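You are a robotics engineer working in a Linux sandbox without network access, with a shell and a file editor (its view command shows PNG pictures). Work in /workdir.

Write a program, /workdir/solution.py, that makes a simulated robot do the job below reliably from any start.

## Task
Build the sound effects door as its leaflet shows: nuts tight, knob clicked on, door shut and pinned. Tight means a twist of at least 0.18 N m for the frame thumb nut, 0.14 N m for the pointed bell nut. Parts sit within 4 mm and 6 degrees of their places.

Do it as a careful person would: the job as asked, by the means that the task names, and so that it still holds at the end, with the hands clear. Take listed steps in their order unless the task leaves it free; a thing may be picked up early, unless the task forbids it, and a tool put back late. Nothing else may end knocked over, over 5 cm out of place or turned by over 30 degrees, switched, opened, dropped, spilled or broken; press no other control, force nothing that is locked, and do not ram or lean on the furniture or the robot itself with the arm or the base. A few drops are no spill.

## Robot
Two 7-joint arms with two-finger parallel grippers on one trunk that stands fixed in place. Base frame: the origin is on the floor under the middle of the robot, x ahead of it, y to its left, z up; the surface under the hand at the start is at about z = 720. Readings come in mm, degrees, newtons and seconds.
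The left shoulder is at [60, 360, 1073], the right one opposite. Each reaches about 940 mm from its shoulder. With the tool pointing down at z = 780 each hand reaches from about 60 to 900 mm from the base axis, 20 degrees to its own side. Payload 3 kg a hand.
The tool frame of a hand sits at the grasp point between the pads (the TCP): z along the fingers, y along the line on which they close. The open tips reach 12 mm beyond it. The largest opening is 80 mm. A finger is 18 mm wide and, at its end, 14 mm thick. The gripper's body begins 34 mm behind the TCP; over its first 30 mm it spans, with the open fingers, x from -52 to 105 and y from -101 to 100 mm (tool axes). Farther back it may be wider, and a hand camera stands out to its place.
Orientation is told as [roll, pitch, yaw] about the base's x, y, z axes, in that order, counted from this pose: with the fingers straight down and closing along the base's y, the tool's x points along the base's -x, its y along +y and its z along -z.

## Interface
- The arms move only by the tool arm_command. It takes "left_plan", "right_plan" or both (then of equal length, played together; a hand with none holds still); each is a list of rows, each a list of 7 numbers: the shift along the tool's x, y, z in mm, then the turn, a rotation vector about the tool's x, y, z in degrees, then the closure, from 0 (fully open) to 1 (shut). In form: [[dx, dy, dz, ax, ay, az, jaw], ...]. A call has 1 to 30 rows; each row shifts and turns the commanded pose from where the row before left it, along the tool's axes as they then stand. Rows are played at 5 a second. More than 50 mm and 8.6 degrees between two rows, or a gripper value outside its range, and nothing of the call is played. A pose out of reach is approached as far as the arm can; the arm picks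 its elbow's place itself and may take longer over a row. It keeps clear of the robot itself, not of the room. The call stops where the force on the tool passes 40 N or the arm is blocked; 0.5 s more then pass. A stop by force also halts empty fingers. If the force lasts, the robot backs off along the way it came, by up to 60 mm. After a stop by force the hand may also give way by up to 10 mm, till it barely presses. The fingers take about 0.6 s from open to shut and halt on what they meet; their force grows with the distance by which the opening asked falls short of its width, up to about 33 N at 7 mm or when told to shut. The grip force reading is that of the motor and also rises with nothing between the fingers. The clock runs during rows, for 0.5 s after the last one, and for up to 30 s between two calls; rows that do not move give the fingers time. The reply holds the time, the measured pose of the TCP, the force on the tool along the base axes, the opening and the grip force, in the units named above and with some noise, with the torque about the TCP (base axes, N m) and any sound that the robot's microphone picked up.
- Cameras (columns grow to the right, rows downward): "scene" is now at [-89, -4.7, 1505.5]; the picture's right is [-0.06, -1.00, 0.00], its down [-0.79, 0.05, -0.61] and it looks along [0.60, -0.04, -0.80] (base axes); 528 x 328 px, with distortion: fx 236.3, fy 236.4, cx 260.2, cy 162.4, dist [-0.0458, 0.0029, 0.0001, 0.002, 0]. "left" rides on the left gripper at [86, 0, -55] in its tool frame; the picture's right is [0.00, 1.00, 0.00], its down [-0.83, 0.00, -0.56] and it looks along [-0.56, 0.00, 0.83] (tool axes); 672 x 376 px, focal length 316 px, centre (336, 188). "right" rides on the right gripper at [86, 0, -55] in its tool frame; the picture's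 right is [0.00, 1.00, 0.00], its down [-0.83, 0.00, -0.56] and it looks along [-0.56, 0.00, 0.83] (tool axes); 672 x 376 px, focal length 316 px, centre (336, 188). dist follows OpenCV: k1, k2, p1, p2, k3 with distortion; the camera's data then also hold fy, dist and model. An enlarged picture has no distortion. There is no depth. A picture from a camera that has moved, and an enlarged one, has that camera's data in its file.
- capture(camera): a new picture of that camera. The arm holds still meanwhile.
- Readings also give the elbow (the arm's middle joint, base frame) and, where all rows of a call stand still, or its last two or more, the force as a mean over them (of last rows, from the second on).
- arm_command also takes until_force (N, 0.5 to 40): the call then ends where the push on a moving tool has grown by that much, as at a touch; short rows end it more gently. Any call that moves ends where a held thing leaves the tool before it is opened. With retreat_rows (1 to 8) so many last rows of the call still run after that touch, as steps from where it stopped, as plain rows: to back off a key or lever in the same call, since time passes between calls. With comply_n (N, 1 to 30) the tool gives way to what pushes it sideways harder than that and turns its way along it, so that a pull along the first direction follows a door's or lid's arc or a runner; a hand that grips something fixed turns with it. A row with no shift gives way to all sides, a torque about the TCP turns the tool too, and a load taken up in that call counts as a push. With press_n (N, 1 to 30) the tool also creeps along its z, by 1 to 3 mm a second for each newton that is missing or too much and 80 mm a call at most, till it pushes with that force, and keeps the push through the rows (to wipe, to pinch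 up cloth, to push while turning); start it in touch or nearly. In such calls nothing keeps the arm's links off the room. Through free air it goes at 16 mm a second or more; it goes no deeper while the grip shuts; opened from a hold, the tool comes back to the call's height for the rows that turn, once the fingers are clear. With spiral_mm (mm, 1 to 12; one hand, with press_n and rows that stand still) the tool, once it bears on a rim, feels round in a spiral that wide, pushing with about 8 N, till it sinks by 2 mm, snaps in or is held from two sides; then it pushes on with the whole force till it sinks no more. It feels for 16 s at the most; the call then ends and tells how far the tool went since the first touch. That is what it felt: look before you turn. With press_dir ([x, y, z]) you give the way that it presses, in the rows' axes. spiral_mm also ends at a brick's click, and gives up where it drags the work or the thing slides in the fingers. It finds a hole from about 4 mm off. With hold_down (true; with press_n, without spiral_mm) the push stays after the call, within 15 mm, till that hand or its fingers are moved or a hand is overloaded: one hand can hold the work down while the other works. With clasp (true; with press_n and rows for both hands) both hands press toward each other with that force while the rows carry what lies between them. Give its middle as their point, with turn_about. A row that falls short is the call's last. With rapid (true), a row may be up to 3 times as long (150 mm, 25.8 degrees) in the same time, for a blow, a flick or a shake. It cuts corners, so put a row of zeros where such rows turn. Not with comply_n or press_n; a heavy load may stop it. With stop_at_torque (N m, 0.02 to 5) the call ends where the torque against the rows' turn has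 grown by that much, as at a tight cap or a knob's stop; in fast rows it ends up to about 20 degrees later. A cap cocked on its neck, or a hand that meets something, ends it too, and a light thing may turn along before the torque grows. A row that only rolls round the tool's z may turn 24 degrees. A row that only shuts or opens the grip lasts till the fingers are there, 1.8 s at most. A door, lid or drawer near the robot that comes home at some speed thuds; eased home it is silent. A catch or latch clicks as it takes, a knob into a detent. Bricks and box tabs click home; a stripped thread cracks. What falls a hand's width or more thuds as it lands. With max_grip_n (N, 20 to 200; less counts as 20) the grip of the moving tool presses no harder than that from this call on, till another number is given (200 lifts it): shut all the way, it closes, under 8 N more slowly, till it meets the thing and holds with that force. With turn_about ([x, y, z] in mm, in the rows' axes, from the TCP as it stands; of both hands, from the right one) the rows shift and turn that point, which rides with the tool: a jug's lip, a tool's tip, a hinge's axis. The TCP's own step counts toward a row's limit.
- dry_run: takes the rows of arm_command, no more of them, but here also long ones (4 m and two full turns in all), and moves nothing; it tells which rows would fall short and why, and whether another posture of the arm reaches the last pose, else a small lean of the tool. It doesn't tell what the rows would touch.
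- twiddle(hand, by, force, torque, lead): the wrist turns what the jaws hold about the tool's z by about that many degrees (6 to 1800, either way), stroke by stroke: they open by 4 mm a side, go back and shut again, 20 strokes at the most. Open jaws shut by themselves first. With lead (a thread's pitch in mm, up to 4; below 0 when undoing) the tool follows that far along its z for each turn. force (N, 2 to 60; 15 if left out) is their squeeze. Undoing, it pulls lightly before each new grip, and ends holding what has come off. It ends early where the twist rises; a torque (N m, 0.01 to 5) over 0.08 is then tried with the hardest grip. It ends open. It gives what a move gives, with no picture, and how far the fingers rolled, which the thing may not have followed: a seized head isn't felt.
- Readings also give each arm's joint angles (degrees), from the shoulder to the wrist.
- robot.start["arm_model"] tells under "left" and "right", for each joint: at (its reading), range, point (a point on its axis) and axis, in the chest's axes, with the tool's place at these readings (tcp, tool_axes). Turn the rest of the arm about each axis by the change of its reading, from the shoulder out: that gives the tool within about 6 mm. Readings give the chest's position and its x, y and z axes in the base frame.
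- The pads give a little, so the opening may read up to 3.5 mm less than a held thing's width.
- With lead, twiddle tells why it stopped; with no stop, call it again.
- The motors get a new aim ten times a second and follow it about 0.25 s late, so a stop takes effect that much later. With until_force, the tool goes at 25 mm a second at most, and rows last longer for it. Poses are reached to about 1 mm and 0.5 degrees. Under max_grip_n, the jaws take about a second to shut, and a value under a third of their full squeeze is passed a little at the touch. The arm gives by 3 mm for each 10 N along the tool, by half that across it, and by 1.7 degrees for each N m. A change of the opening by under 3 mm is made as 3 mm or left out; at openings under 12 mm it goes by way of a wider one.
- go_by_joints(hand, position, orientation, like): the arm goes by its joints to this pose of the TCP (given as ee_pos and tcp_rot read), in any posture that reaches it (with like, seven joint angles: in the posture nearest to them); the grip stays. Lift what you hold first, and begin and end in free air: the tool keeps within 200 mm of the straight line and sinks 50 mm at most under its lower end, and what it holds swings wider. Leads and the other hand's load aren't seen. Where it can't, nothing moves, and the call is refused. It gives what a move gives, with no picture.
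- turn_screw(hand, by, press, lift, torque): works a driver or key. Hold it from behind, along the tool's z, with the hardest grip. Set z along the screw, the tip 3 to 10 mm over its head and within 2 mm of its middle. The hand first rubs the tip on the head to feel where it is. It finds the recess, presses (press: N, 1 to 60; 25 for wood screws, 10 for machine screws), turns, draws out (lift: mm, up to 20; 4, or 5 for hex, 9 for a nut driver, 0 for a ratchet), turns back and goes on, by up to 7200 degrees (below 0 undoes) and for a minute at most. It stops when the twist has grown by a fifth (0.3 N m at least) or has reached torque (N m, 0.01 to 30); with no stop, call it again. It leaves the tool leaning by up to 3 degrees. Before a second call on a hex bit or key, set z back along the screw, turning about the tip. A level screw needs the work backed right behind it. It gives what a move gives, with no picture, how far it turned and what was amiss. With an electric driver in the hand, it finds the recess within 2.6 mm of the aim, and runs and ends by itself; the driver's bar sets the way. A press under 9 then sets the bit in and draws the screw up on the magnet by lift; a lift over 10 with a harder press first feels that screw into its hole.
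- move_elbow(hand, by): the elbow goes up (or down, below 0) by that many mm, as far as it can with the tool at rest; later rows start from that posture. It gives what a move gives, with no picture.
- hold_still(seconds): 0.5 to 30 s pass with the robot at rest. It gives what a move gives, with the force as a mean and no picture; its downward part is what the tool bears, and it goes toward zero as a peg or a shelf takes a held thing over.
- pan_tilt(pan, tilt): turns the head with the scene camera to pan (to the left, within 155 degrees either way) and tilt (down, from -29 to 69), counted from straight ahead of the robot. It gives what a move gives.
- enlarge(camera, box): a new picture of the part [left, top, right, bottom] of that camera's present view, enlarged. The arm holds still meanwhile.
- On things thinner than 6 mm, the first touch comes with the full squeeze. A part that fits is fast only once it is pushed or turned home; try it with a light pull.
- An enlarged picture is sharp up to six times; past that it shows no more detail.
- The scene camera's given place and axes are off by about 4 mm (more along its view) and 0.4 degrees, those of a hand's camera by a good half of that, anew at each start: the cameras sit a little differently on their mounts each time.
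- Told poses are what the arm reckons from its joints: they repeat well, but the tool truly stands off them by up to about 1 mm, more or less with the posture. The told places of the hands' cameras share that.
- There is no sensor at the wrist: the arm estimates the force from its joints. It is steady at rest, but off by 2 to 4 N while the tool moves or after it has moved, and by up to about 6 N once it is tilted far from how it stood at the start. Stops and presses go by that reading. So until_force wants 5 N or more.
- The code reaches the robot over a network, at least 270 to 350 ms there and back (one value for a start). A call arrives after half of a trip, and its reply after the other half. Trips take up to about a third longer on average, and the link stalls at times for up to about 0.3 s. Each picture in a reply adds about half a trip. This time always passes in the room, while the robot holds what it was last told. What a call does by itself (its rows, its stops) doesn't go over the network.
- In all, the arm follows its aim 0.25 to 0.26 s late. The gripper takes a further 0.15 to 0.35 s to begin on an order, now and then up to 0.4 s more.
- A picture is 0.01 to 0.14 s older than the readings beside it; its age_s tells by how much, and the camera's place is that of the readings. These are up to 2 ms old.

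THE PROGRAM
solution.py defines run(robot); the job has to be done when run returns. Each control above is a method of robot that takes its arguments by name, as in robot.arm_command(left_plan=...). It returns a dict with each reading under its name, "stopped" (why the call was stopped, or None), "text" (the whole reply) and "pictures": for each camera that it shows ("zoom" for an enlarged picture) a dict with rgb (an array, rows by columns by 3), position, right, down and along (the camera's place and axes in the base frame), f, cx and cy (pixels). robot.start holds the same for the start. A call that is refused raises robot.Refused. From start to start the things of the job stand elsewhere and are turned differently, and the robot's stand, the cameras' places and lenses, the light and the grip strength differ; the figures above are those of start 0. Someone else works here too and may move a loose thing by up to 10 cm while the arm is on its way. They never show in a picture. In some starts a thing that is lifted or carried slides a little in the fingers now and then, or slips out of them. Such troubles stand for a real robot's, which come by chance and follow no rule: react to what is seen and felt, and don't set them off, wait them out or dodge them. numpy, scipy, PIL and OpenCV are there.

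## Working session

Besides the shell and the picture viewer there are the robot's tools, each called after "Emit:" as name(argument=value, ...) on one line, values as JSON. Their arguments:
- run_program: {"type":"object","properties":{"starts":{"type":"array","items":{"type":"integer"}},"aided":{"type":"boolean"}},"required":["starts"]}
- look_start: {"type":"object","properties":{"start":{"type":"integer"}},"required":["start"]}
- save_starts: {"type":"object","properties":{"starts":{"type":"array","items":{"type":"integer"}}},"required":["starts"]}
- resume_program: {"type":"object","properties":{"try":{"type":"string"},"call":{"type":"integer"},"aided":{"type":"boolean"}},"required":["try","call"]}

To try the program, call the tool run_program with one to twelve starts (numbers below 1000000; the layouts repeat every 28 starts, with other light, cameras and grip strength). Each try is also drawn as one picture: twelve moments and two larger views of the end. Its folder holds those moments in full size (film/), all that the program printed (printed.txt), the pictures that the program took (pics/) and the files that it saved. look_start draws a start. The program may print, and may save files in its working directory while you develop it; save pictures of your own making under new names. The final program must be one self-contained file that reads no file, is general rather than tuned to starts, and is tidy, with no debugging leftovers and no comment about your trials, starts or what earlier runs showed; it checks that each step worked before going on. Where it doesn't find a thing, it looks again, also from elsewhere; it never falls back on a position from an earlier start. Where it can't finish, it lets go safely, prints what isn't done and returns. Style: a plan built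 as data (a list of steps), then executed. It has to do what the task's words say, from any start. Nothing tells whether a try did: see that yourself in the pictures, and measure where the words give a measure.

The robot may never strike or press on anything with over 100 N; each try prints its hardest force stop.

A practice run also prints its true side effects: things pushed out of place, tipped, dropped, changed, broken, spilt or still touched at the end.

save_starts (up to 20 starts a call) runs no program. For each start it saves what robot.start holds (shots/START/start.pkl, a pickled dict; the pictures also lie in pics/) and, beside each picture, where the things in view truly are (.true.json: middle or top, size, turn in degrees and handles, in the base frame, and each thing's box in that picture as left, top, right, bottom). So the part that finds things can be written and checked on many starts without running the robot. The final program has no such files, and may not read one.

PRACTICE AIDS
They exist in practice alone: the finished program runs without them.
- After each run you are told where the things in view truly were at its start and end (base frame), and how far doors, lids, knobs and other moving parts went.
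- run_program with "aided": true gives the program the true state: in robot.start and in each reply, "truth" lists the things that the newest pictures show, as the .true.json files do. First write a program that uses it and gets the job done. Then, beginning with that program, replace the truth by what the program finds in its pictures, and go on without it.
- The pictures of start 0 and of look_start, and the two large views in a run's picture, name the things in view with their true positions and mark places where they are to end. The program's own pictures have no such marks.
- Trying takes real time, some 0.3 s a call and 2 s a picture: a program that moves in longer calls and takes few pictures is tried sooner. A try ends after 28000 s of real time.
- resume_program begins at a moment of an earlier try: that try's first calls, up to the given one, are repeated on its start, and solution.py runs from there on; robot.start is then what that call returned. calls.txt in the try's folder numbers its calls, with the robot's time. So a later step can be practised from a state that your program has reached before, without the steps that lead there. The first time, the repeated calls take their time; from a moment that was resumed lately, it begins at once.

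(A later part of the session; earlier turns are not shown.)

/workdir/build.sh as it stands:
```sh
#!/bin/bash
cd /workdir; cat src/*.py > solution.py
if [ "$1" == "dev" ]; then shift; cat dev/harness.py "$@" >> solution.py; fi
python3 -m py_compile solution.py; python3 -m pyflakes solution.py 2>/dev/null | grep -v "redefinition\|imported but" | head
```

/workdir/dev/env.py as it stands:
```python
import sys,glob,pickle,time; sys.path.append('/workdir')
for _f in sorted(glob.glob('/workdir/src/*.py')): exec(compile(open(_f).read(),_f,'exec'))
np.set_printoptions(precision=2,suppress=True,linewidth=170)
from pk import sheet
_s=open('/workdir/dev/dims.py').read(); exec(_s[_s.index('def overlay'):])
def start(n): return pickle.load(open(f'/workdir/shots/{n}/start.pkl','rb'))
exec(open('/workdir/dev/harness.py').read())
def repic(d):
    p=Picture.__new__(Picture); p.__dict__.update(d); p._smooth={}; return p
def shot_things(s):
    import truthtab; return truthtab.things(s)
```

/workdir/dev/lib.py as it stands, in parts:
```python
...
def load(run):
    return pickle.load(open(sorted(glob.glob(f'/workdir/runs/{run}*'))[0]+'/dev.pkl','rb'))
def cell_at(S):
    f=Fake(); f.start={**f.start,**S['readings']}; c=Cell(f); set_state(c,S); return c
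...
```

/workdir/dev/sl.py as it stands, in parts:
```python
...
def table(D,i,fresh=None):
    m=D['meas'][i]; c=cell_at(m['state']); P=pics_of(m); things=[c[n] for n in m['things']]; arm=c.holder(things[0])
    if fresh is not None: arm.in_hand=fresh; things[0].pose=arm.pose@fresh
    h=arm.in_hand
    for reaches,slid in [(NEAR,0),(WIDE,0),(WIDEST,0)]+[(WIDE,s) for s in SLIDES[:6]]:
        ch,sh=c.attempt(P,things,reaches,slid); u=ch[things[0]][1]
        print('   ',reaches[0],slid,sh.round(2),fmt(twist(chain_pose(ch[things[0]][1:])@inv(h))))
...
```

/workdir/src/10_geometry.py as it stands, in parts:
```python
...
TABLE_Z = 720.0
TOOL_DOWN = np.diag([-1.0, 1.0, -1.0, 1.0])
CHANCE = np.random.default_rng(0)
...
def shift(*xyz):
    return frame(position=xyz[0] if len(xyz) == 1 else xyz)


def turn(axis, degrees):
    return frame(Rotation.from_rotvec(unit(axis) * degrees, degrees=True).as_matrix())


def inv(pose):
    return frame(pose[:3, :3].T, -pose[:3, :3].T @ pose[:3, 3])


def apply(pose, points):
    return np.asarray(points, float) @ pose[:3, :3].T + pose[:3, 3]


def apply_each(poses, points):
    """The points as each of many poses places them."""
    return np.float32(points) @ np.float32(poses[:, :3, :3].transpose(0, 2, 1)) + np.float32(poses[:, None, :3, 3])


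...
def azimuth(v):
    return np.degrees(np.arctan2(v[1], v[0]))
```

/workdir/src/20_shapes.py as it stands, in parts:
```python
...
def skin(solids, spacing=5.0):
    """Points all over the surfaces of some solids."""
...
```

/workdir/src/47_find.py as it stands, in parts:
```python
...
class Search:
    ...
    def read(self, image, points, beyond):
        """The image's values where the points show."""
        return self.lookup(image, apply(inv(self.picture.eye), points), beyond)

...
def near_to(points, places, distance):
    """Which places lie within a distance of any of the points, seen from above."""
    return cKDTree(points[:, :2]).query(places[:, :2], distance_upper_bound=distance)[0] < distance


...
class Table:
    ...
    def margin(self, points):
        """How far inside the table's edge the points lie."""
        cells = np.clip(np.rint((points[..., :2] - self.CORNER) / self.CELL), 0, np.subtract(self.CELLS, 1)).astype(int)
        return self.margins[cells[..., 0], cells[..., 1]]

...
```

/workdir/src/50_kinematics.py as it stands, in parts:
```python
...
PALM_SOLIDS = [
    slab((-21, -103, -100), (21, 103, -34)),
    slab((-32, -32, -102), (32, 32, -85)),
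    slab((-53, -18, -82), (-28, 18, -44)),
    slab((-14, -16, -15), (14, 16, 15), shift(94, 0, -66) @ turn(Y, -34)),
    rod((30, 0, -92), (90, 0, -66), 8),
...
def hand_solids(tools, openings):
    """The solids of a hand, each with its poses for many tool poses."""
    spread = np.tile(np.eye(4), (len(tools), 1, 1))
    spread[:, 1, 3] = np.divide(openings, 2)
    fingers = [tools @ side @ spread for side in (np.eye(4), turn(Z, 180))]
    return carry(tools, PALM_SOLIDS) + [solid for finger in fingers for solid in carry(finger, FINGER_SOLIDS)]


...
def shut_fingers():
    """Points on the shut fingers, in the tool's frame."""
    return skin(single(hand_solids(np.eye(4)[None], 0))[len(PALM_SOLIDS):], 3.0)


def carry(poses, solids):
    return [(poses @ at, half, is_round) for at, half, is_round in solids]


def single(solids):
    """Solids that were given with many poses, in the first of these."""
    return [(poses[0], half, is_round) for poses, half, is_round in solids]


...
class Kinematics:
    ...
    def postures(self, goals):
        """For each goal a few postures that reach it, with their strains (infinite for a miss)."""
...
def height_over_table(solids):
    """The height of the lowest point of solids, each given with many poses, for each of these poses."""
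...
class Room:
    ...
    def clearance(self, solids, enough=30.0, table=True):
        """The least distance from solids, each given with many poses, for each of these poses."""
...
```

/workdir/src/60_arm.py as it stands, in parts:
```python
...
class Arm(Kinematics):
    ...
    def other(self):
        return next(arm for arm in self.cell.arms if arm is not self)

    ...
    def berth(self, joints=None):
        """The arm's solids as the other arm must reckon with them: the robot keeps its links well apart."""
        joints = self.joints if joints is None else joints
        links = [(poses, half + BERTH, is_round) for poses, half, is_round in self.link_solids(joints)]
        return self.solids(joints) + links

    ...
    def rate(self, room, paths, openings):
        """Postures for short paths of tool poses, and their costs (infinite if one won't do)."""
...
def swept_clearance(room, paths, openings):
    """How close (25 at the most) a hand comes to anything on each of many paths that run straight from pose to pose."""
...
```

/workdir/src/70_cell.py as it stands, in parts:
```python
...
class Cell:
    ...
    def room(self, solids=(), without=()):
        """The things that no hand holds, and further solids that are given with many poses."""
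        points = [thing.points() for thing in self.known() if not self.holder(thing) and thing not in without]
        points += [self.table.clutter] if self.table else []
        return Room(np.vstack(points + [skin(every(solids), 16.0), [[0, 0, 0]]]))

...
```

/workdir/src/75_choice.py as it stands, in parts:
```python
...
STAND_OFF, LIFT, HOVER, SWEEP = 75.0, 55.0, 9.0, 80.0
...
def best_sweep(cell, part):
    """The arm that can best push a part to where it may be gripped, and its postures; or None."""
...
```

```bash
cd /workdir && cat > /tmp/s68.py <<'E'
exec(open('/workdir/dev/lib.py').read())
D=load('034_start68')
c=cell_at(D['states']['end']); part=c['second nut']
t=time.process_time(); print(best_sweep(c,part) is not None, time.process_time()-t)
def sweep_paths(cell, part, room, outward):
    points, middle = part.points(), part.middle()
    low, high = points[:, 2].min(), points[:, 2].max() + 4
    leans = CHANCE.uniform((0, -90, 0), (60, 90, 360), (N, 3))
    turns = [turn(Z, outward + aside) @ turn(Y, -tilt) @ TOOL_DOWN @ turn(Z, roll) for tilt, aside, roll in leans]
    tools = np.array([shift(*middle[:2]+CHANCE.uniform(-5,5,2), low + 4 - apply(turned, shut_fingers())[:, 2].min()) @ turned
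                      for turned in turns])
    tools = tools[TABLE_Z + height_over_table(carry(tools, PALM_SOLIDS)) > min(high, low + 12)]
    hand = skin(single(hand_solids(np.eye(4)[None], 0)), 4.0)
    for push in (heading(side) for side in CHANCE.uniform(0, 30) + np.arange(0, 360, 30)):
        slides = np.array([shift(length * push + 3 * Z) @ part.pose for length in np.linspace(0, SWEEP, 8)[1:]])
        goal, moves = middle + SWEEP * push, (LIFT * Z, 0 * Z, SWEEP * push, (SWEEP - 8) * push + LIFT * Z)
        if room.clearance(carry(slides, part.shape.solids), 3, False).min() < 2 or cell.table.margin(goal) < 60:
            continue
        cost = np.hypot(goal[0] - 480, goal[1] / 2) / 40 - min(room.tree.query(goal)[0], 120) / 30
        for tool, touching in zip(tools, apply_each(tools, hand)):
            touching, across = touching[touching[:, 2] < high], np.cross(Z, push)
            ahead = points[np.abs((points - middle) @ across) < np.abs((touching - middle) @ across).max() + 5]
            behind = shift(((ahead @ push).min() - (touching @ push).max() - 6) * push) @ tool
            yield [shift(move) @ behind for move in moves], cost + np.linalg.norm(behind[:2, 3] - middle[:2]) / 50
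N=400
arm=c.arms[0]; room=c.room(arm.other.berth(arm.other.parked),without=[part])
found=list(sweep_paths(c,part,room,azimuth(part.middle()-arm.shoulder))); P=np.array([p for p,_ in found]); print(len(P))
t=time.process_time()
h=swept_clearance(room,P,np.zeros(len(P))); print('hand clear',(h>1.5).sum(),time.process_time()-t)
P=P[h>1.5]
post,r=arm.rate(room,P,0); print('rated',np.isfinite(r).sum(),time.process_time()-t)
j,s=arm.postures(P[:,0]); print('reach',np.isfinite(s.min(axis=1)).sum(),(s.min(axis=1)<4).sum())
for p,q in zip(P[np.isfinite(r)][:10],r[np.isfinite(r)]): print(round(q,2),'push',azimuth(p[2,:3,3]-p[1,:3,3]).round(),'z',p[1,:3,2].round(2),'y',p[1,:3,1].round(2))
E
OMP_NUM_THREADS=1 timeout 500 python3 /tmp/s68.py
```

```text
False 0.8843977199999999
1188
hand clear 0 2.211352765
rated 0 2.2118002150000002
reach 0 0
```

```bash
cd /workdir && cat >> /tmp/s68.py <<'E'
P=np.array([p for p,_ in found]); az=np.array([azimuth(p[2,:3,3]-p[1,:3,3]) for p in P]).round()
print(apply(inv(c['plinth'].pose),part.middle()), 'margin',c.table.margin(part.middle()))
for a in np.unique(az):
    Q=P[az==a]; print(a,len(Q),[ (lambda v:(round(v.max(),1),int((v>1.5).sum())))(room.clearance(hand_solids(Q[:,k],0),25,False)) for k in range(4)])
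cl=c.table.clutter; print('clutter near',cl[near_to(part.points(),cl,100)].round()[::4][:20])
for push in map(heading,range(0,360,15)):
    slides = np.array([shift(length * push + 3 * Z) @ part.pose for length in np.linspace(0, SWEEP, 8)[1:]])
    print(azimuth(push).round(), room.clearance(carry(slides, part.shape.solids), 3, False).min().round(1), c.table.margin(part.middle()+SWEEP*push).round(),end=' | ')
E
OMP_NUM_THREADS=1 timeout 500 python3 /tmp/s68.py | tail -n +6; ls runs/034_start68 | head -20
```

```text
[-131.     12.26  -34.  ] margin 268.3829
-32.0 198 [(np.float64(21.5), 17), (np.float64(-0.9), 0), (np.float64(12.1), 20), (np.float64(18.1), 13)]
-2.0 198 [(np.float64(10.3), 9), (np.float64(-4.9), 0), (np.float64(25.0), 45), (np.float64(25.0), 36)]
28.0 198 [(np.float64(3.0), 1), (np.float64(-5.3), 0), (np.float64(25.0), 57), (np.float64(25.0), 51)]
58.0 198 [(np.float64(-4.4), 0), (np.float64(-5.0), 0), (np.float64(25.0), 62), (np.float64(25.0), 59)]
88.0 198 [(np.float64(-3.2), 0), (np.float64(-5.6), 0), (np.float64(25.0), 55), (np.float64(25.0), 59)]
118.0 198 [(np.float64(15.3), 4), (np.float64(-4.8), 0), (np.float64(17.3), 38), (np.float64(25.0), 40)]
clutter near []
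0.0 3.0 323.0 | 15.0 3.0 311.0 | 30.0 3.0 290.0 | 45.0 3.0 272.0 | 60.0 3.0 250.0 | 75.0 3.0 234.0 | 90.0 3.0 214.0 | 105.0 3.0 203.0 | 120.0 3.0 196.0 | 135.0 1.2 192.0 | 150.0 -4.0 196.0 | 165.0 -4.0 203.0 | 180.0 -4.0 214.0 | -165.0 -4.0 230.0 | -150.0 -4.8 250.0 | -135.0 -4.8 268.0 | -120.0 -4.7 289.0 | -105.0 -4.0 307.0 | -90.0 -4.0 323.0 | -75.0 -4.0 338.0 | -60.0 -4.0 343.0 | -45.0 3.0 349.0 | -30.0 3.0 345.0 | -15.0 3.0 338.0 | calls.txt
dev.pkl
film
film.png
log.txt
pics
printed.txt
solution.py
```

```bash
cd /workdir && cat > /tmp/s68.py <<'E'
exec(open('/workdir/dev/lib.py').read())
D=load('034_start68')
c=cell_at(D['states']['end']); part=c['second nut']
def sweep_paths(cell, part, room, outward):
    points, middle = part.points(), part.middle()
    low, high = points[:, 2].min(), points[:, 2].max() + 4
    hand = skin(single(hand_solids(np.eye(4)[None], 0)), 4.0)
    for push in (heading(side) for side in CHANCE.uniform(0, 15) + np.arange(0, 360, 15)):
        slides = np.array([shift(length * push + 3 * Z) @ part.pose for length in np.linspace(0, SWEEP, 8)[1:]])
        goal, moves = middle + SWEEP * push, (LIFT * Z, 0 * Z, SWEEP * push, (SWEEP - 8) * push + LIFT * Z)
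        if room.clearance(carry(slides, part.shape.solids), 3, False).min() < 2 or cell.table.margin(goal) < 60:
            continue
        cost = np.hypot(goal[0] - 480, goal[1] / 2) / 40 - min(room.tree.query(goal)[0], 120) / 30
        across = np.cross(Z, push)
        for tilt, aside, roll, off in CHANCE.uniform((0, -120, 0, -9), (60, 120, 360, 9), (N, 4)):
            turned = turn(Z, outward + aside) @ turn(Y, -tilt) @ TOOL_DOWN @ turn(Z, roll)
            tool = shift(*(middle + off * across)[:2], low + 4 - apply(turned, shut_fingers())[:, 2].min()) @ turned
            if TABLE_Z + height_over_table(carry(tool[None], PALM_SOLIDS)) < min(high, low + 12): continue
            touching = apply(tool, hand); touching = touching[touching[:, 2] < high]
            ahead = points[np.abs((points - middle) @ across) < np.abs((touching - middle) @ across).max() + 5]
            behind = shift(((ahead @ push).min() - (touching @ push).max() - 6) * push) @ tool
            yield [shift(move) @ behind for move in moves], (cost, tilt, aside, roll, off)
N=1500
arm=c.arms[0]; room=c.room(arm.other.berth(arm.other.parked),without=[part])
t=time.process_time()
found=list(sweep_paths(c,part,room,azimuth(part.middle()-arm.shoulder))); P=np.array([p for p,_ in found]); I=np.array([p for _,p in found]); print(len(P),time.process_time()-t)
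h=swept_clearance(room,P,np.zeros(len(P))); print('hand clear',(h>1.5).sum(),time.process_time()-t)
P=P[h>1.5]; I=I[h>1.5]
post,r=arm.rate(room,P,0); print('rated',np.isfinite(r).sum(),time.process_time()-t)
j,s=arm.postures(P[:,0]); print('reach',np.isfinite(s.min(axis=1)).sum(),(s.min(axis=1)<4).sum())
for p,q,i in list(zip(P,r,I))[:30]: print(round(q,2),'push',azimuth(p[2,:3,3]-p[1,:3,3]).round(),'z',p[1,:3,2].round(2),'y',p[1,:3,1].round(2),i.round())
E
OMP_NUM_THREADS=1 timeout 500 python3 /tmp/s68.py
```

```text
8565 5.418236347
hand clear 11 17.218805333000002
rated 0 17.238186878
reach 2 2
inf push 130.0 z [ 0.02 -0.2  -0.98] y [ 0.61 -0.78  0.18] [  7.  12. -65.  59.  -7.]
inf push 130.0 z [-0.17 -0.29 -0.94] y [ 0.89 -0.46 -0.02] [   7.   20. -103.  357.   -5.]
inf push 130.0 z [-0.08 -0.13 -0.99] y [ 0.55 -0.83  0.07] [   7.    9. -103.   26.   -8.]
inf push 130.0 z [-0.03 -0.27 -0.96] y [ 0.51 -0.83  0.22] [  7.  16. -79.  53.  -8.]
inf push 130.0 z [-0.11 -0.23 -0.97] y [ 0.55 -0.83  0.13] [  7.  15. -99.  31.  -6.]
inf push 130.0 z [-0.03 -0.17 -0.98] y [ 0.89 -0.46  0.05] [  7.  10. -83.  16.  -5.]
inf push 130.0 z [-0.13 -0.33 -0.93] y [ 0.73 -0.67  0.14] [  7.  21. -93.  23.  -6.]
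inf push 130.0 z [-0.12 -0.16 -0.98] y [ 0.62 -0.79  0.05] [   7.   12. -109.   15.   -6.]
inf push 130.0 z [ 0.02 -0.18 -0.98] y [ 0.51 -0.84  0.16] [  7.  10. -67.  64.  -7.]
inf push -35.0 z [-0.06 -0.34 -0.94] y [ 0.78 -0.6   0.17] [ 10.  20. -83.  29.   7.]
inf push -35.0 z [-0.06 -0.25 -0.97] y [ 0.83 -0.55  0.09] [ 10.  15. -85.  21.   9.]
```

```bash
cd /workdir && ./build.sh dev && wc -l solution.py
```

```text
3054 solution.py
```

Emit:
run_program(starts=[140,141,142,143,144,145,146,147,148,149,150,151], aided=true)

```text
start 140: the program ran to its end; ended at 1973 s after 551 calls; force stops 0; side effects: none; picture: runs/035_start140/film.png
truly, at the start (base frame, mm): door plinth middle [622.0, -24.0, 740.0], turned -140.0 degrees; hinge post middle [702.0, 124.0, 741.0], turned -131.0 degrees; latch post middle [361.0, -147.0, 745.0], turned -125.0 degrees; small door middle [510.0, -279.0, 806.0], turned -141.0 degrees; lintel middle [457.0, -131.0, 746.0], turned -43.0 degrees; bell dome middle [859.0, 123.0, 729.0], turned -77.0 degrees; locking pin middle [634.0, -214.0, 727.0], turned -21.0 degrees; china door knob middle [715.0, -123.0, 733.0], turned -101.0 degrees; frame thumb nut middle [606.0, 259.0, 727.0], turned -39.0 degrees; frame thumb nut middle [396.0, -3.0, 727.0], turned 85.0 degrees; pointed bell nut middle [586.0, 116.0, 731.0], turned -70.0 degrees; slotted door rest middle [518.0, -286.0, 732.0], turned -141.0 degrees; door leaflet middle [820.0, -279.0, 853.0], turned -129.0 degrees
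truly, at the end (base frame, mm): door plinth middle [622.0, -24.0, 740.0], turned -140.0 degrees; hinge post middle [682.0, 14.0, 842.0], turned -140.0 degrees; latch post middle [575.0, -69.0, 842.0], turned -140.0 degrees; small door middle [618.0, -22.0, 842.0], turned -141.0 degrees; lintel middle [633.0, -36.0, 951.0], turned 40.0 degrees; bell dome middle [633.0, -36.0, 957.0], turned -98.0 degrees; locking pin middle [563.0, -56.0, 859.0], turned 36.0 degrees; china door knob middle [590.0, -31.0, 821.0], turned -141.0 degrees; frame thumb nut middle [686.0, 9.0, 950.0], turned -19.0 degrees; frame thumb nut middle [579.0, -81.0, 950.0], turned 91.0 degrees; pointed bell nut middle [633.0, -36.0, 978.0], turned -34.0 degrees
[69] Trouble with the step 'click the knob on': the knob is not where it was.
[551] The door is built, shut and pinned.

start 141: the program ran to its end; ended at 2045 s after 620 calls; force stops 0; side effects: none; picture: runs/035_start141/film.png
truly, at the start (base frame, mm): door plinth middle [669.0, 280.0, 740.0], turned 48.0 degrees; hinge post middle [745.0, 464.0, 741.0], turned -131.0 degrees; latch post middle [462.0, 130.0, 745.0], turned -138.0 degrees; small door middle [569.0, 9.0, 806.0], turned -134.0 degrees; lintel middle [527.0, 159.0, 746.0], turned -45.0 degrees; bell dome middle [885.0, 297.0, 729.0], turned 46.0 degrees; locking pin middle [523.0, 273.0, 727.0], turned -70.0 degrees; china door knob middle [941.0, 389.0, 733.0], turned -36.0 degrees; frame thumb nut middle [579.0, 335.0, 727.0], turned -129.0 degrees; frame thumb nut middle [723.0, 181.0, 727.0], turned -19.0 degrees; pointed bell nut middle [356.0, 104.0, 731.0], turned -42.0 degrees; slotted door rest middle [578.0, 3.0, 732.0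], turned -134.0 degrees; door leaflet middle [906.0, 34.0, 853.0], turned -147.0 degrees
truly, at the end (base frame, mm): door plinth middle [668.0, 283.0, 740.0], turned 50.0 degrees; hinge post middle [616.0, 235.0, 842.0], turned 50.0 degrees; latch post middle [706.0, 336.0, 842.0], turned 50.0 degrees; small door middle [672.0, 282.0, 842.0], turned 49.0 degrees; lintel middle [656.0, 293.0, 951.0], turned 51.0 degrees; bell dome middle [656.0, 293.0, 957.0], turned 66.0 degrees; frame thumb nut middle [611.0, 240.0, 950.0], turned -64.0 degrees; frame thumb nut middle [700.0, 347.0, 950.0], turned 16.0 degrees; pointed bell nut middle [656.0, 293.0, 978.0], turned -22.0 degrees
[620] The door is built, shut and pinned.

start 142: the program ran to its end; ended at 1669 s after 501 calls; force stops 0; side effects: none; picture: runs/035_start142/film.png
truly, at the start (base frame, mm): door plinth middle [676.0, 172.0, 740.0], turned -139.0 degrees; hinge post middle [818.0, 292.0, 741.0], turned -136.0 degrees; latch post middle [471.0, 48.0, 745.0], turned -141.0 degrees; small door middle [690.0, -22.0, 806.0], turned -120.0 degrees; lintel middle [520.0, 107.0, 746.0], turned -47.0 degrees; bell dome middle [660.0, 386.0, 729.0], turned 117.0 degrees; locking pin middle [749.0, 460.0, 727.0], turned 83.0 degrees; china door knob middle [861.0, 417.0, 733.0], turned -129.0 degrees; frame thumb nut middle [607.0, 272.0, 727.0], turned -147.0 degrees; frame thumb nut middle [516.0, 188.0, 727.0], turned 16.0 degrees; pointed bell nut middle [413.0, 16.0, 731.0], turned -113.0 degrees; slotted door rest middle [700.0, -27.0, 732.0], turned -120.0 degrees
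truly, at the end (base frame, mm): door plinth middle [676.0, 171.0, 740.0], turned -139.0 degrees; hinge post middle [734.0, 211.0, 842.0], turned -139.0 degrees; latch post middle [630.0, 124.0, 841.0], turned -139.0 degrees; small door middle [672.0, 173.0, 842.0], turned -139.0 degrees; lintel middle [687.0, 159.0, 951.0], turned 42.0 degrees; bell dome middle [686.0, 159.0, 957.0], turned -169.0 degrees; china door knob middle [643.0, 163.0, 821.0], turned 41.0 degrees; frame thumb nut middle [739.0, 206.0, 950.0], turned -64.0 degrees; frame thumb nut middle [634.0, 113.0, 950.0], turned 70.0 degrees; pointed bell nut middle [687.0, 159.0, 978.0], turned -42.0 degrees
[501] The door is built, shut and pinned.

start 143: the program ran to its end; ended at 2129 s after 678 calls; force stops 0; side effects: none; picture: runs/035_start143/film.png
truly, at the start (base frame, mm): door plinth middle [608.0, 165.0, 740.0], turned -139.0 degrees; hinge post middle [772.0, 263.0, 741.0], turned -128.0 degrees; latch post middle [435.0, 28.0, 745.0], turned -139.0 degrees; small door middle [591.0, -83.0, 806.0], turned -131.0 degrees; lintel middle [493.0, 56.0, 746.0], turned -47.0 degrees; bell dome middle [858.0, 386.0, 729.0], turned 61.0 degrees; locking pin middle [723.0, 90.0, 727.0], turned -149.0 degrees; china door knob middle [452.0, 196.0, 733.0], turned 75.0 degrees; frame thumb nut middle [563.0, 293.0, 727.0], turned 149.0 degrees; frame thumb nut middle [760.0, 22.0, 727.0], turned 25.0 degrees; pointed bell nut middle [468.0, 258.0, 731.0], turned -147.0 degrees; slotted door rest middle [600.0, -89.0, 732.0], turned -131.0 degrees; door leaflet middle [857.0, -128.0, 853.0], turned -141.0 degrees
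truly, at the end (base frame, mm): door plinth middle [608.0, 165.0, 740.0], turned -139.0 degrees; hinge post middle [667.0, 205.0, 842.0], turned -139.0 degrees; latch post middle [563.0, 118.0, 842.0], turned -139.0 degrees; small door middle [605.0, 167.0, 842.0], turned -139.0 degrees; lintel middle [619.0, 154.0, 952.0], turned 42.0 degrees; bell dome middle [620.0, 153.0, 957.0], turned -17.0 degrees; locking pin middle [551.0, 132.0, 859.0], turned 58.0 degrees; china door knob middle [576.0, 157.0, 821.0], turned -139.0 degrees; frame thumb nut middle [671.0, 200.0, 950.0], turned -124.0 degrees; frame thumb nut middle [567.0, 107.0, 951.0], turned 73.0 degrees; pointed bell nut middle [619.0, 154.0, 978.0], turned -54.0 degrees
[132] Trouble with the step 'tighten a thumb nut on the latch post': the second nut is not where it was.
[536] Trouble with the step 'tighten the bell nut': the left arm was stopped: stopped in row 4 (left hand): the held thing left the tool; the commande
[572] Trouble with the step 'tighten the bell nut': no way was found to fit the bell nut.
[678] The door is built, shut and pinned.

start 144: the program ran to its end; ended at 1880 s after 576 calls; force stops 0; side effects: none; picture: runs/035_start144/film.png
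truly, at the start (base frame, mm): door plinth middle [672.0, 184.0, 740.0], turned -135.0 degrees; hinge post middle [769.0, 331.0, 741.0], turned -134.0 degrees; latch post middle [422.0, 57.0, 745.0], turned -140.0 degrees; small door middle [654.0, 3.0, 806.0], turned -149.0 degrees; lintel middle [461.0, 151.0, 746.0], turned -55.0 degrees; bell dome middle [768.0, 114.0, 729.0], turned -109.0 degrees; locking pin middle [910.0, 258.0, 727.0], turned -161.0 degrees; china door knob middle [658.0, 318.0, 733.0], turned 137.0 degrees; frame thumb nut middle [774.0, 398.0, 727.0], turned 159.0 degrees; frame thumb nut middle [610.0, 358.0, 727.0], turned -38.0 degrees; pointed bell nut middle [643.0, 432.0, 731.0], turned 158.0 degrees; slotted door rest middle [661.0, -6.0, 732.0], turned -149.0 degrees; pin block middle [824.0, 152.0, 735.0], turned -135.0 degrees; door leaflet middle [969.0, -4.0, 853.0], turned -131.0 degrees
truly, at the end (base frame, mm): door plinth middle [672.0, 184.0, 740.0], turned -135.0 degrees; hinge post middle [728.0, 226.0, 842.0], turned -135.0 degrees; latch post middle [630.0, 134.0, 842.0], turned -135.0 degrees; small door middle [668.0, 185.0, 842.0], turned -135.0 degrees; lintel middle [684.0, 172.0, 951.0], turned -134.0 degrees; bell dome middle [683.0, 172.0, 957.0], turned -63.0 degrees; locking pin middle [617.0, 146.0, 859.0], turned 112.0 degrees; china door knob middle [640.0, 173.0, 821.0], turned 45.0 degrees; frame thumb nut middle [634.0, 123.0, 950.0], turned 11.0 degrees; frame thumb nut middle [733.0, 222.0, 950.0], turned 27.0 degrees; pointed bell nut middle [684.0, 172.0, 978.0], turned 139.0 degrees
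[330] Trouble with the step 'lay the lintel on the posts': the left arm was stopped: stopped in row 7 (left hand): the held thing left the tool; the c
[576] The door is built, shut and pinned.

start 145: the program ran to its end; ended at 2074 s after 642 calls; force stops 0; side effects: none; picture: runs/035_start145/film.png
truly, at the start (base frame, mm): door plinth middle [621.0, 153.0, 740.0], turned -142.0 degrees; hinge post middle [731.0, 311.0, 741.0], turned -134.0 degrees; latch post middle [371.0, 22.0, 745.0], turned -127.0 degrees; small door middle [582.0, -65.0, 806.0], turned -136.0 degrees; lintel middle [460.0, 59.0, 746.0], turned 137.0 degrees; bell dome middle [818.0, 335.0, 729.0], turned 37.0 degrees; locking pin middle [739.0, 82.0, 727.0], turned 109.0 degrees; china door knob middle [389.0, 197.0, 733.0], turned 59.0 degrees; frame thumb nut middle [612.0, 309.0, 727.0], turned -79.0 degrees; frame thumb nut middle [500.0, 267.0, 727.0], turned -30.0 degrees; pointed bell nut middle [661.0, 44.0, 731.0], turned 126.0 degrees; slotted door rest middle [590.0, -72.0, 732.0], turned -136.0 degrees; door leaflet middle [866.0, -79.0, 853.0], turned -123.0 degrees
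truly, at the end (base frame, mm): door plinth middle [621.0, 153.0, 740.0], turned -142.0 degrees; hinge post middle [682.0, 189.0, 842.0], turned -142.0 degrees; latch post middle [573.0, 109.0, 841.0], turned -142.0 degrees; small door middle [618.0, 155.0, 842.0], turned -143.0 degrees; lintel middle [632.0, 141.0, 951.0], turned -142.0 degrees; bell dome middle [632.0, 140.0, 957.0], turned -10.0 degrees; locking pin middle [562.0, 123.0, 859.0], turned -118.0 degrees; china door knob middle [589.0, 146.0, 821.0], turned 37.0 degrees; frame thumb nut middle [686.0, 184.0, 950.0], turned -124.0 degrees; frame thumb nut middle [576.0, 97.0, 950.0], turned 26.0 degrees; pointed bell nut middle [632.0, 141.0, 978.0], turned 9.0 degrees
[278] Trouble with the step 'pin the door': the left arm was stopped: stopped in row 8 (left hand): the held thing left the tool; the commanded pose i
[401] Trouble with the step 'tighten a thumb nut on the hinge post': the left arm was stopped: stopped in row 9 (left hand): the held thing left the t
[642] The door is built, shut and pinned.

start 146: the program ran to its end; ended at 1792 s after 494 calls; force stops 0; side effects: none; picture: runs/035_start146/film.png
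truly, at the start (base frame, mm): door plinth middle [643.0, 84.0, 740.0], turned -124.0 degrees; hinge post middle [724.0, 227.0, 741.0], turned -135.0 degrees; latch post middle [410.0, -15.0, 745.0], turned -134.0 degrees; small door middle [555.0, -173.0, 806.0], turned -130.0 degrees; lintel middle [476.0, 5.0, 746.0], turned -44.0 degrees; bell dome middle [829.0, 247.0, 729.0], turned -42.0 degrees; locking pin middle [740.0, 332.0, 727.0], turned -102.0 degrees; china door knob middle [563.0, 192.0, 733.0], turned -33.0 degrees; frame thumb nut middle [524.0, 154.0, 727.0], turned -63.0 degrees; frame thumb nut middle [369.0, -103.0, 727.0], turned -72.0 degrees; pointed bell nut middle [429.0, 118.0, 731.0], turned 87.0 degrees; slotted door rest middle [564.0, -178.0, 732.0], turned -130.0 degrees; door leaflet middle [920.0, -115.0, 853.0], turned -123.0 degrees; pin block middle [788.0, 46.0, 735.0], turned -135.0 degrees
truly, at the end (base frame, mm): door plinth middle [644.0, 84.0, 740.0], turned -124.0 degrees; hinge post middle [691.0, 137.0, 842.0], turned -124.0 degrees; latch post middle [611.0, 27.0, 841.0], turned -125.0 degrees; small door middle [639.0, 85.0, 842.0], turned -125.0 degrees; lintel middle [657.0, 75.0, 951.0], turned 57.0 degrees; bell dome middle [656.0, 75.0, 957.0], turned -82.0 degrees; locking pin middle [596.0, 37.0, 859.0], turned -123.0 degrees; china door knob middle [614.0, 68.0, 821.0], turned -125.0 degrees; frame thumb nut middle [617.0, 17.0, 950.0], turned 10.0 degrees; frame thumb nut middle [696.0, 133.0, 950.0], turned 26.0 degrees; pointed bell nut middle [657.0, 75.0, 978.0], turned 84.0 degrees
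[494] The door is built, shut and pinned.

start 147: the program ran to its end; ended at 2052 s after 610 calls; force stops 0; side effects: none; picture: runs/035_start147/film.png
truly, at the start (base frame, mm): door plinth middle [610.0, 106.0, 740.0], turned -129.0 degrees; hinge post middle [712.0, 230.0, 741.0], turned -130.0 degrees; latch post middle [424.0, -43.0, 745.0], turned -139.0 degrees; small door middle [597.0, -157.0, 806.0], turned -118.0 degrees; lintel middle [481.0, -17.0, 746.0], turned -43.0 degrees; bell dome middle [837.0, 286.0, 729.0], turned -133.0 degrees; locking pin middle [719.0, -22.0, 727.0], turned -37.0 degrees; china door knob middle [527.0, 229.0, 733.0], turned 59.0 degrees; frame thumb nut middle [823.0, 102.0, 727.0], turned -120.0 degrees; frame thumb nut middle [443.0, 155.0, 727.0], turned -54.0 degrees; pointed bell nut middle [710.0, -91.0, 731.0], turned -38.0 degrees; slotted door rest middle [607.0, -160.0, 732.0], turned -118.0 degrees; door leaflet middle [897.0, -136.0, 853.0], turned -130.0 degrees; pin block middle [788.0, 46.0, 735.0], turned -135.0 degrees; yellow jumper plug middle [962.0, 254.0, 727.0], turned -135.0 degrees
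truly, at the end (base frame, mm): door plinth middle [610.0, 106.0, 740.0], turned -129.0 degrees; hinge post middle [661.0, 154.0, 842.0], turned -129.0 degrees; latch post middle [572.0, 52.0, 841.0], turned -130.0 degrees; small door middle [606.0, 107.0, 842.0], turned -130.0 degrees; lintel middle [622.0, 96.0, 951.0], turned 51.0 degrees; bell dome middle [622.0, 96.0, 957.0], turned -172.0 degrees; china door knob middle [579.0, 92.0, 821.0], turned 50.0 degrees; frame thumb nut middle [578.0, 41.0, 950.0], turned -106.0 degrees; frame thumb nut middle [666.0, 150.0, 950.0], turned 6.0 degrees; pointed bell nut middle [622.0, 96.0, 978.0], turned -88.0 degrees
[485] Trouble with the step 'tighten the bell nut': the right arm was stopped: stopped in row 16 (right hand): the held thing left the tool; the comma
[553] Trouble with the step 'tighten the bell nut': the left hand has not got the bell nut.
[610] The door is built, shut and pinned.

start 148: the program ran to its end; ended at 2125 s after 695 calls; force stops 0; side effects: none; picture: runs/035_start148/film.png
truly, at the start (base frame, mm): door plinth middle [591.0, -337.0, 740.0], turned -175.0 degrees; hinge post middle [749.0, -287.0, 741.0], turned -178.0 degrees; latch post middle [347.0, -262.0, 745.0], turned 177.0 degrees; small door middle [421.0, -457.0, 806.0], turned -177.0 degrees; lintel middle [436.0, -226.0, 746.0], turned -94.0 degrees; bell dome middle [783.0, -458.0, 729.0], turned 151.0 degrees; locking pin middle [887.0, -480.0, 727.0], turned 86.0 degrees; china door knob middle [525.0, -228.0, 733.0], turned 78.0 degrees; frame thumb nut middle [826.0, -156.0, 727.0], turned 148.0 degrees; frame thumb nut middle [544.0, -488.0, 727.0], turned 51.0 degrees; pointed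 bell nut middle [600.0, -159.0, 731.0], turned -99.0 degrees; slotted door rest middle [423.0, -468.0, 732.0], turned -177.0 degrees; door leaflet middle [629.0, -644.0, 853.0], turned -176.0 degrees; pin block middle [690.0, -475.0, 735.0], turned -180.0 degrees
truly, at the end (base frame, mm): door plinth middle [591.0, -337.0, 740.0], turned -175.0 degrees; hinge post middle [661.0, -341.0, 842.0], turned -175.0 degrees; latch post middle [526.0, -348.0, 841.0], turned -176.0 degrees; small door middle [589.0, -334.0, 842.0], turned -176.0 degrees; lintel middle [593.0, -353.0, 951.0], turned -175.0 degrees; bell dome middle [593.0, -353.0, 957.0], turned -114.0 degrees; locking pin middle [525.0, -330.0, 859.0], turned -19.0 degrees; china door knob middle [560.0, -325.0, 821.0], turned -176.0 degrees; frame thumb nut middle [523.0, -359.0, 950.0], turned 141.0 degrees; frame thumb nut middle [662.0, -347.0, 950.0], turned 127.0 degrees; pointed bell nut middle [593.0, -353.0, 978.0], turned -157.0 degrees; slotted door rest middle [423.0, -468.0, 732.0], turned -178.0 degrees; door leaflet middle [629.0, -644.0, 853.0], turned -176.0 degrees
[104] Trouble with finding the kit: the dome is not found.
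[345] Trouble with the step 'hang the door': the left arm was stopped: left hand out of reach, approached as far as the arm can.
[695] The door is built, shut and pinned.

start 149: the program ran to its end; ended at 1619 s after 481 calls; force stops 0; side effects: none; picture: runs/035_start149/film.png
truly, at the start (base frame, mm): door plinth middle [615.0, 107.0, 740.0], turned -132.0 degrees; hinge post middle [739.0, 264.0, 741.0], turned -148.0 degrees; latch post middle [437.0, -67.0, 745.0], turned -147.0 degrees; small door middle [593.0, -198.0, 806.0], turned -129.0 degrees; lintel middle [505.0, -18.0, 746.0], turned -40.0 degrees; bell dome middle [711.0, -22.0, 729.0], turned 85.0 degrees; locking pin middle [820.0, 118.0, 727.0], turned -42.0 degrees; china door knob middle [578.0, 259.0, 733.0], turned -62.0 degrees; frame thumb nut middle [506.0, 173.0, 727.0], turned -78.0 degrees; frame thumb nut middle [531.0, 221.0, 727.0], turned 167.0 degrees; pointed bell nut middle [473.0, -213.0, 731.0], turned 133.0 degrees; slotted door rest middle [602.0, -204.0, 732.0], turned -129.0 degrees; door leaflet middle [911.0, -141.0, 853.0], turned -130.0 degrees
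truly, at the end (base frame, mm): door plinth middle [615.0, 107.0, 740.0], turned -132.0 degrees; hinge post middle [668.0, 153.0, 842.0], turned -132.0 degrees; latch post middle [575.0, 55.0, 842.0], turned -132.0 degrees; small door middle [611.0, 108.0, 842.0], turned -132.0 degrees; lintel middle [627.0, 97.0, 951.0], turned 49.0 degrees; bell dome middle [627.0, 97.0, 957.0], turned -17.0 degrees; china door knob middle [583.0, 95.0, 821.0], turned -132.0 degrees; frame thumb nut middle [580.0, 44.0, 950.0], turned -19.0 degrees; frame thumb nut middle [673.0, 149.0, 950.0], turned -102.0 degrees; pointed bell nut middle [627.0, 97.0, 978.0], turned 151.0 degrees
[481] The door is built, shut and pinned.

start 150: the program ran to its end; ended at 2123 s after 655 calls; force stops 0; side effects: none; picture: runs/035_start150/film.png
truly, at the start (base frame, mm): door plinth middle [574.0, 0.0, 740.0], turned -124.0 degrees; hinge post middle [700.0, 115.0, 741.0], turned -141.0 degrees; latch post middle [369.0, -181.0, 745.0], turned -126.0 degrees; small door middle [529.0, -283.0, 806.0], turned -132.0 degrees; lintel middle [445.0, -128.0, 746.0], turned -56.0 degrees; bell dome middle [804.0, 162.0, 729.0], turned -108.0 degrees; locking pin middle [792.0, -34.0, 727.0], turned -116.0 degrees; china door knob middle [714.0, -169.0, 733.0], turned 36.0 degrees; frame thumb nut middle [474.0, 133.0, 727.0], turned 169.0 degrees; frame thumb nut middle [676.0, -65.0, 727.0], turned -11.0 degrees; pointed bell nut middle [551.0, 155.0, 731.0], turned -62.0 degrees; door leaflet middle [882.0, -235.0, 853.0], turned -127.0 degrees; slotted door rest middle [538.0, -289.0, 732.0], turned -132.0 degrees; pin block middle [753.0, -60.0, 735.0],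 turned -135.0 degrees
truly, at the end (base frame, mm): door plinth middle [590.0, -43.0, 740.0], turned -122.0 degrees; hinge post middle [635.0, 11.0, 842.0], turned -122.0 degrees; latch post middle [559.0, -101.0, 841.0], turned -122.0 degrees; small door middle [586.0, -43.0, 842.0], turned -123.0 degrees; lintel middle [604.0, -51.0, 951.0], turned 59.0 degrees; bell dome middle [604.0, -52.0, 957.0], turned -137.0 degrees; locking pin middle [544.0, -92.0, 859.0], turned 34.0 degrees; china door knob middle [561.0, -61.0, 821.0], turned 57.0 degrees; frame thumb nut middle [640.0, 7.0, 950.0], turned 69.0 degrees; frame thumb nut middle [566.0, -111.0, 950.0], turned 71.0 degrees; pointed bell nut middle [604.0, -51.0, 978.0], turned -65.0 degrees
[76] Trouble with the step 'click the knob on': the left hand has not got the knob.
[366] Trouble with the step 'lay the lintel on the posts': the left arm was stopped: left hand out of reach, approached as far as the arm can.
[455] Trouble with the step 'tighten a thumb nut on the latch post': no hand reaches the second nut.
[655] The door is built, shut and pinned.

start 151: the program ran to its end; ended at 1931 s after 599 calls; force stops 0; side effects: none; picture: runs/035_start151/film.png
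truly, at the start (base frame, mm): door plinth middle [642.0, 215.0, 740.0], turned -132.0 degrees; hinge post middle [707.0, 373.0, 741.0], turned -139.0 degrees; latch post middle [428.0, 102.0, 745.0], turned -130.0 degrees; small door middle [571.0, -54.0, 806.0], turned -124.0 degrees; lintel middle [489.0, 152.0, 746.0], turned -47.0 degrees; bell dome middle [865.0, 378.0, 729.0], turned -170.0 degrees; locking pin middle [705.0, 529.0, 727.0], turned -134.0 degrees; china door knob middle [705.0, 465.0, 733.0], turned -170.0 degrees; frame thumb nut middle [502.0, 345.0, 727.0], turned -174.0 degrees; frame thumb nut middle [736.0, 144.0, 727.0], turned -3.0 degrees; pointed bell nut middle [614.0, 341.0, 731.0], turned -80.0 degrees; slotted door rest middle [581.0, -59.0, 732.0], turned -124.0 degrees
truly, at the end (base frame, mm): door plinth middle [643.0, 211.0, 740.0], turned -130.0 degrees; hinge post middle [695.0, 259.0, 842.0], turned -130.0 degrees; latch post middle [605.0, 158.0, 841.0], turned -131.0 degrees; small door middle [639.0, 212.0, 842.0], turned -131.0 degrees; lintel middle [656.0, 202.0, 951.0], turned 50.0 degrees; bell dome middle [656.0, 202.0, 957.0], turned 154.0 degrees; locking pin middle [591.0, 169.0, 859.0], turned 46.0 degrees; china door knob middle [612.0, 198.0, 821.0], turned -131.0 degrees; frame thumb nut middle [700.0, 254.0, 950.0], turned -140.0 degrees; frame thumb nut middle [610.0, 148.0, 950.0], turned 147.0 degrees; pointed bell nut middle [656.0, 202.0, 978.0], turned -33.0 degrees
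[178] Trouble with the step 'stand the hinge post in its socket': the hinge post is not seen in the left hand.
[180] Trouble with the step 'stand the hinge post in its socket': no free spot is found for the hinge post.
[182] Trouble with the step 'stand the hinge post in its socket': no free spot is found for the hinge post.
[183] Trouble with the step 'stand the hinge post in its socket': no free spot is found for the hinge post.
[185] Trouble with the step 'stand the hinge post in its socket': no free spot is found for the hinge post.
[599] The door is built, shut and pinned.
```

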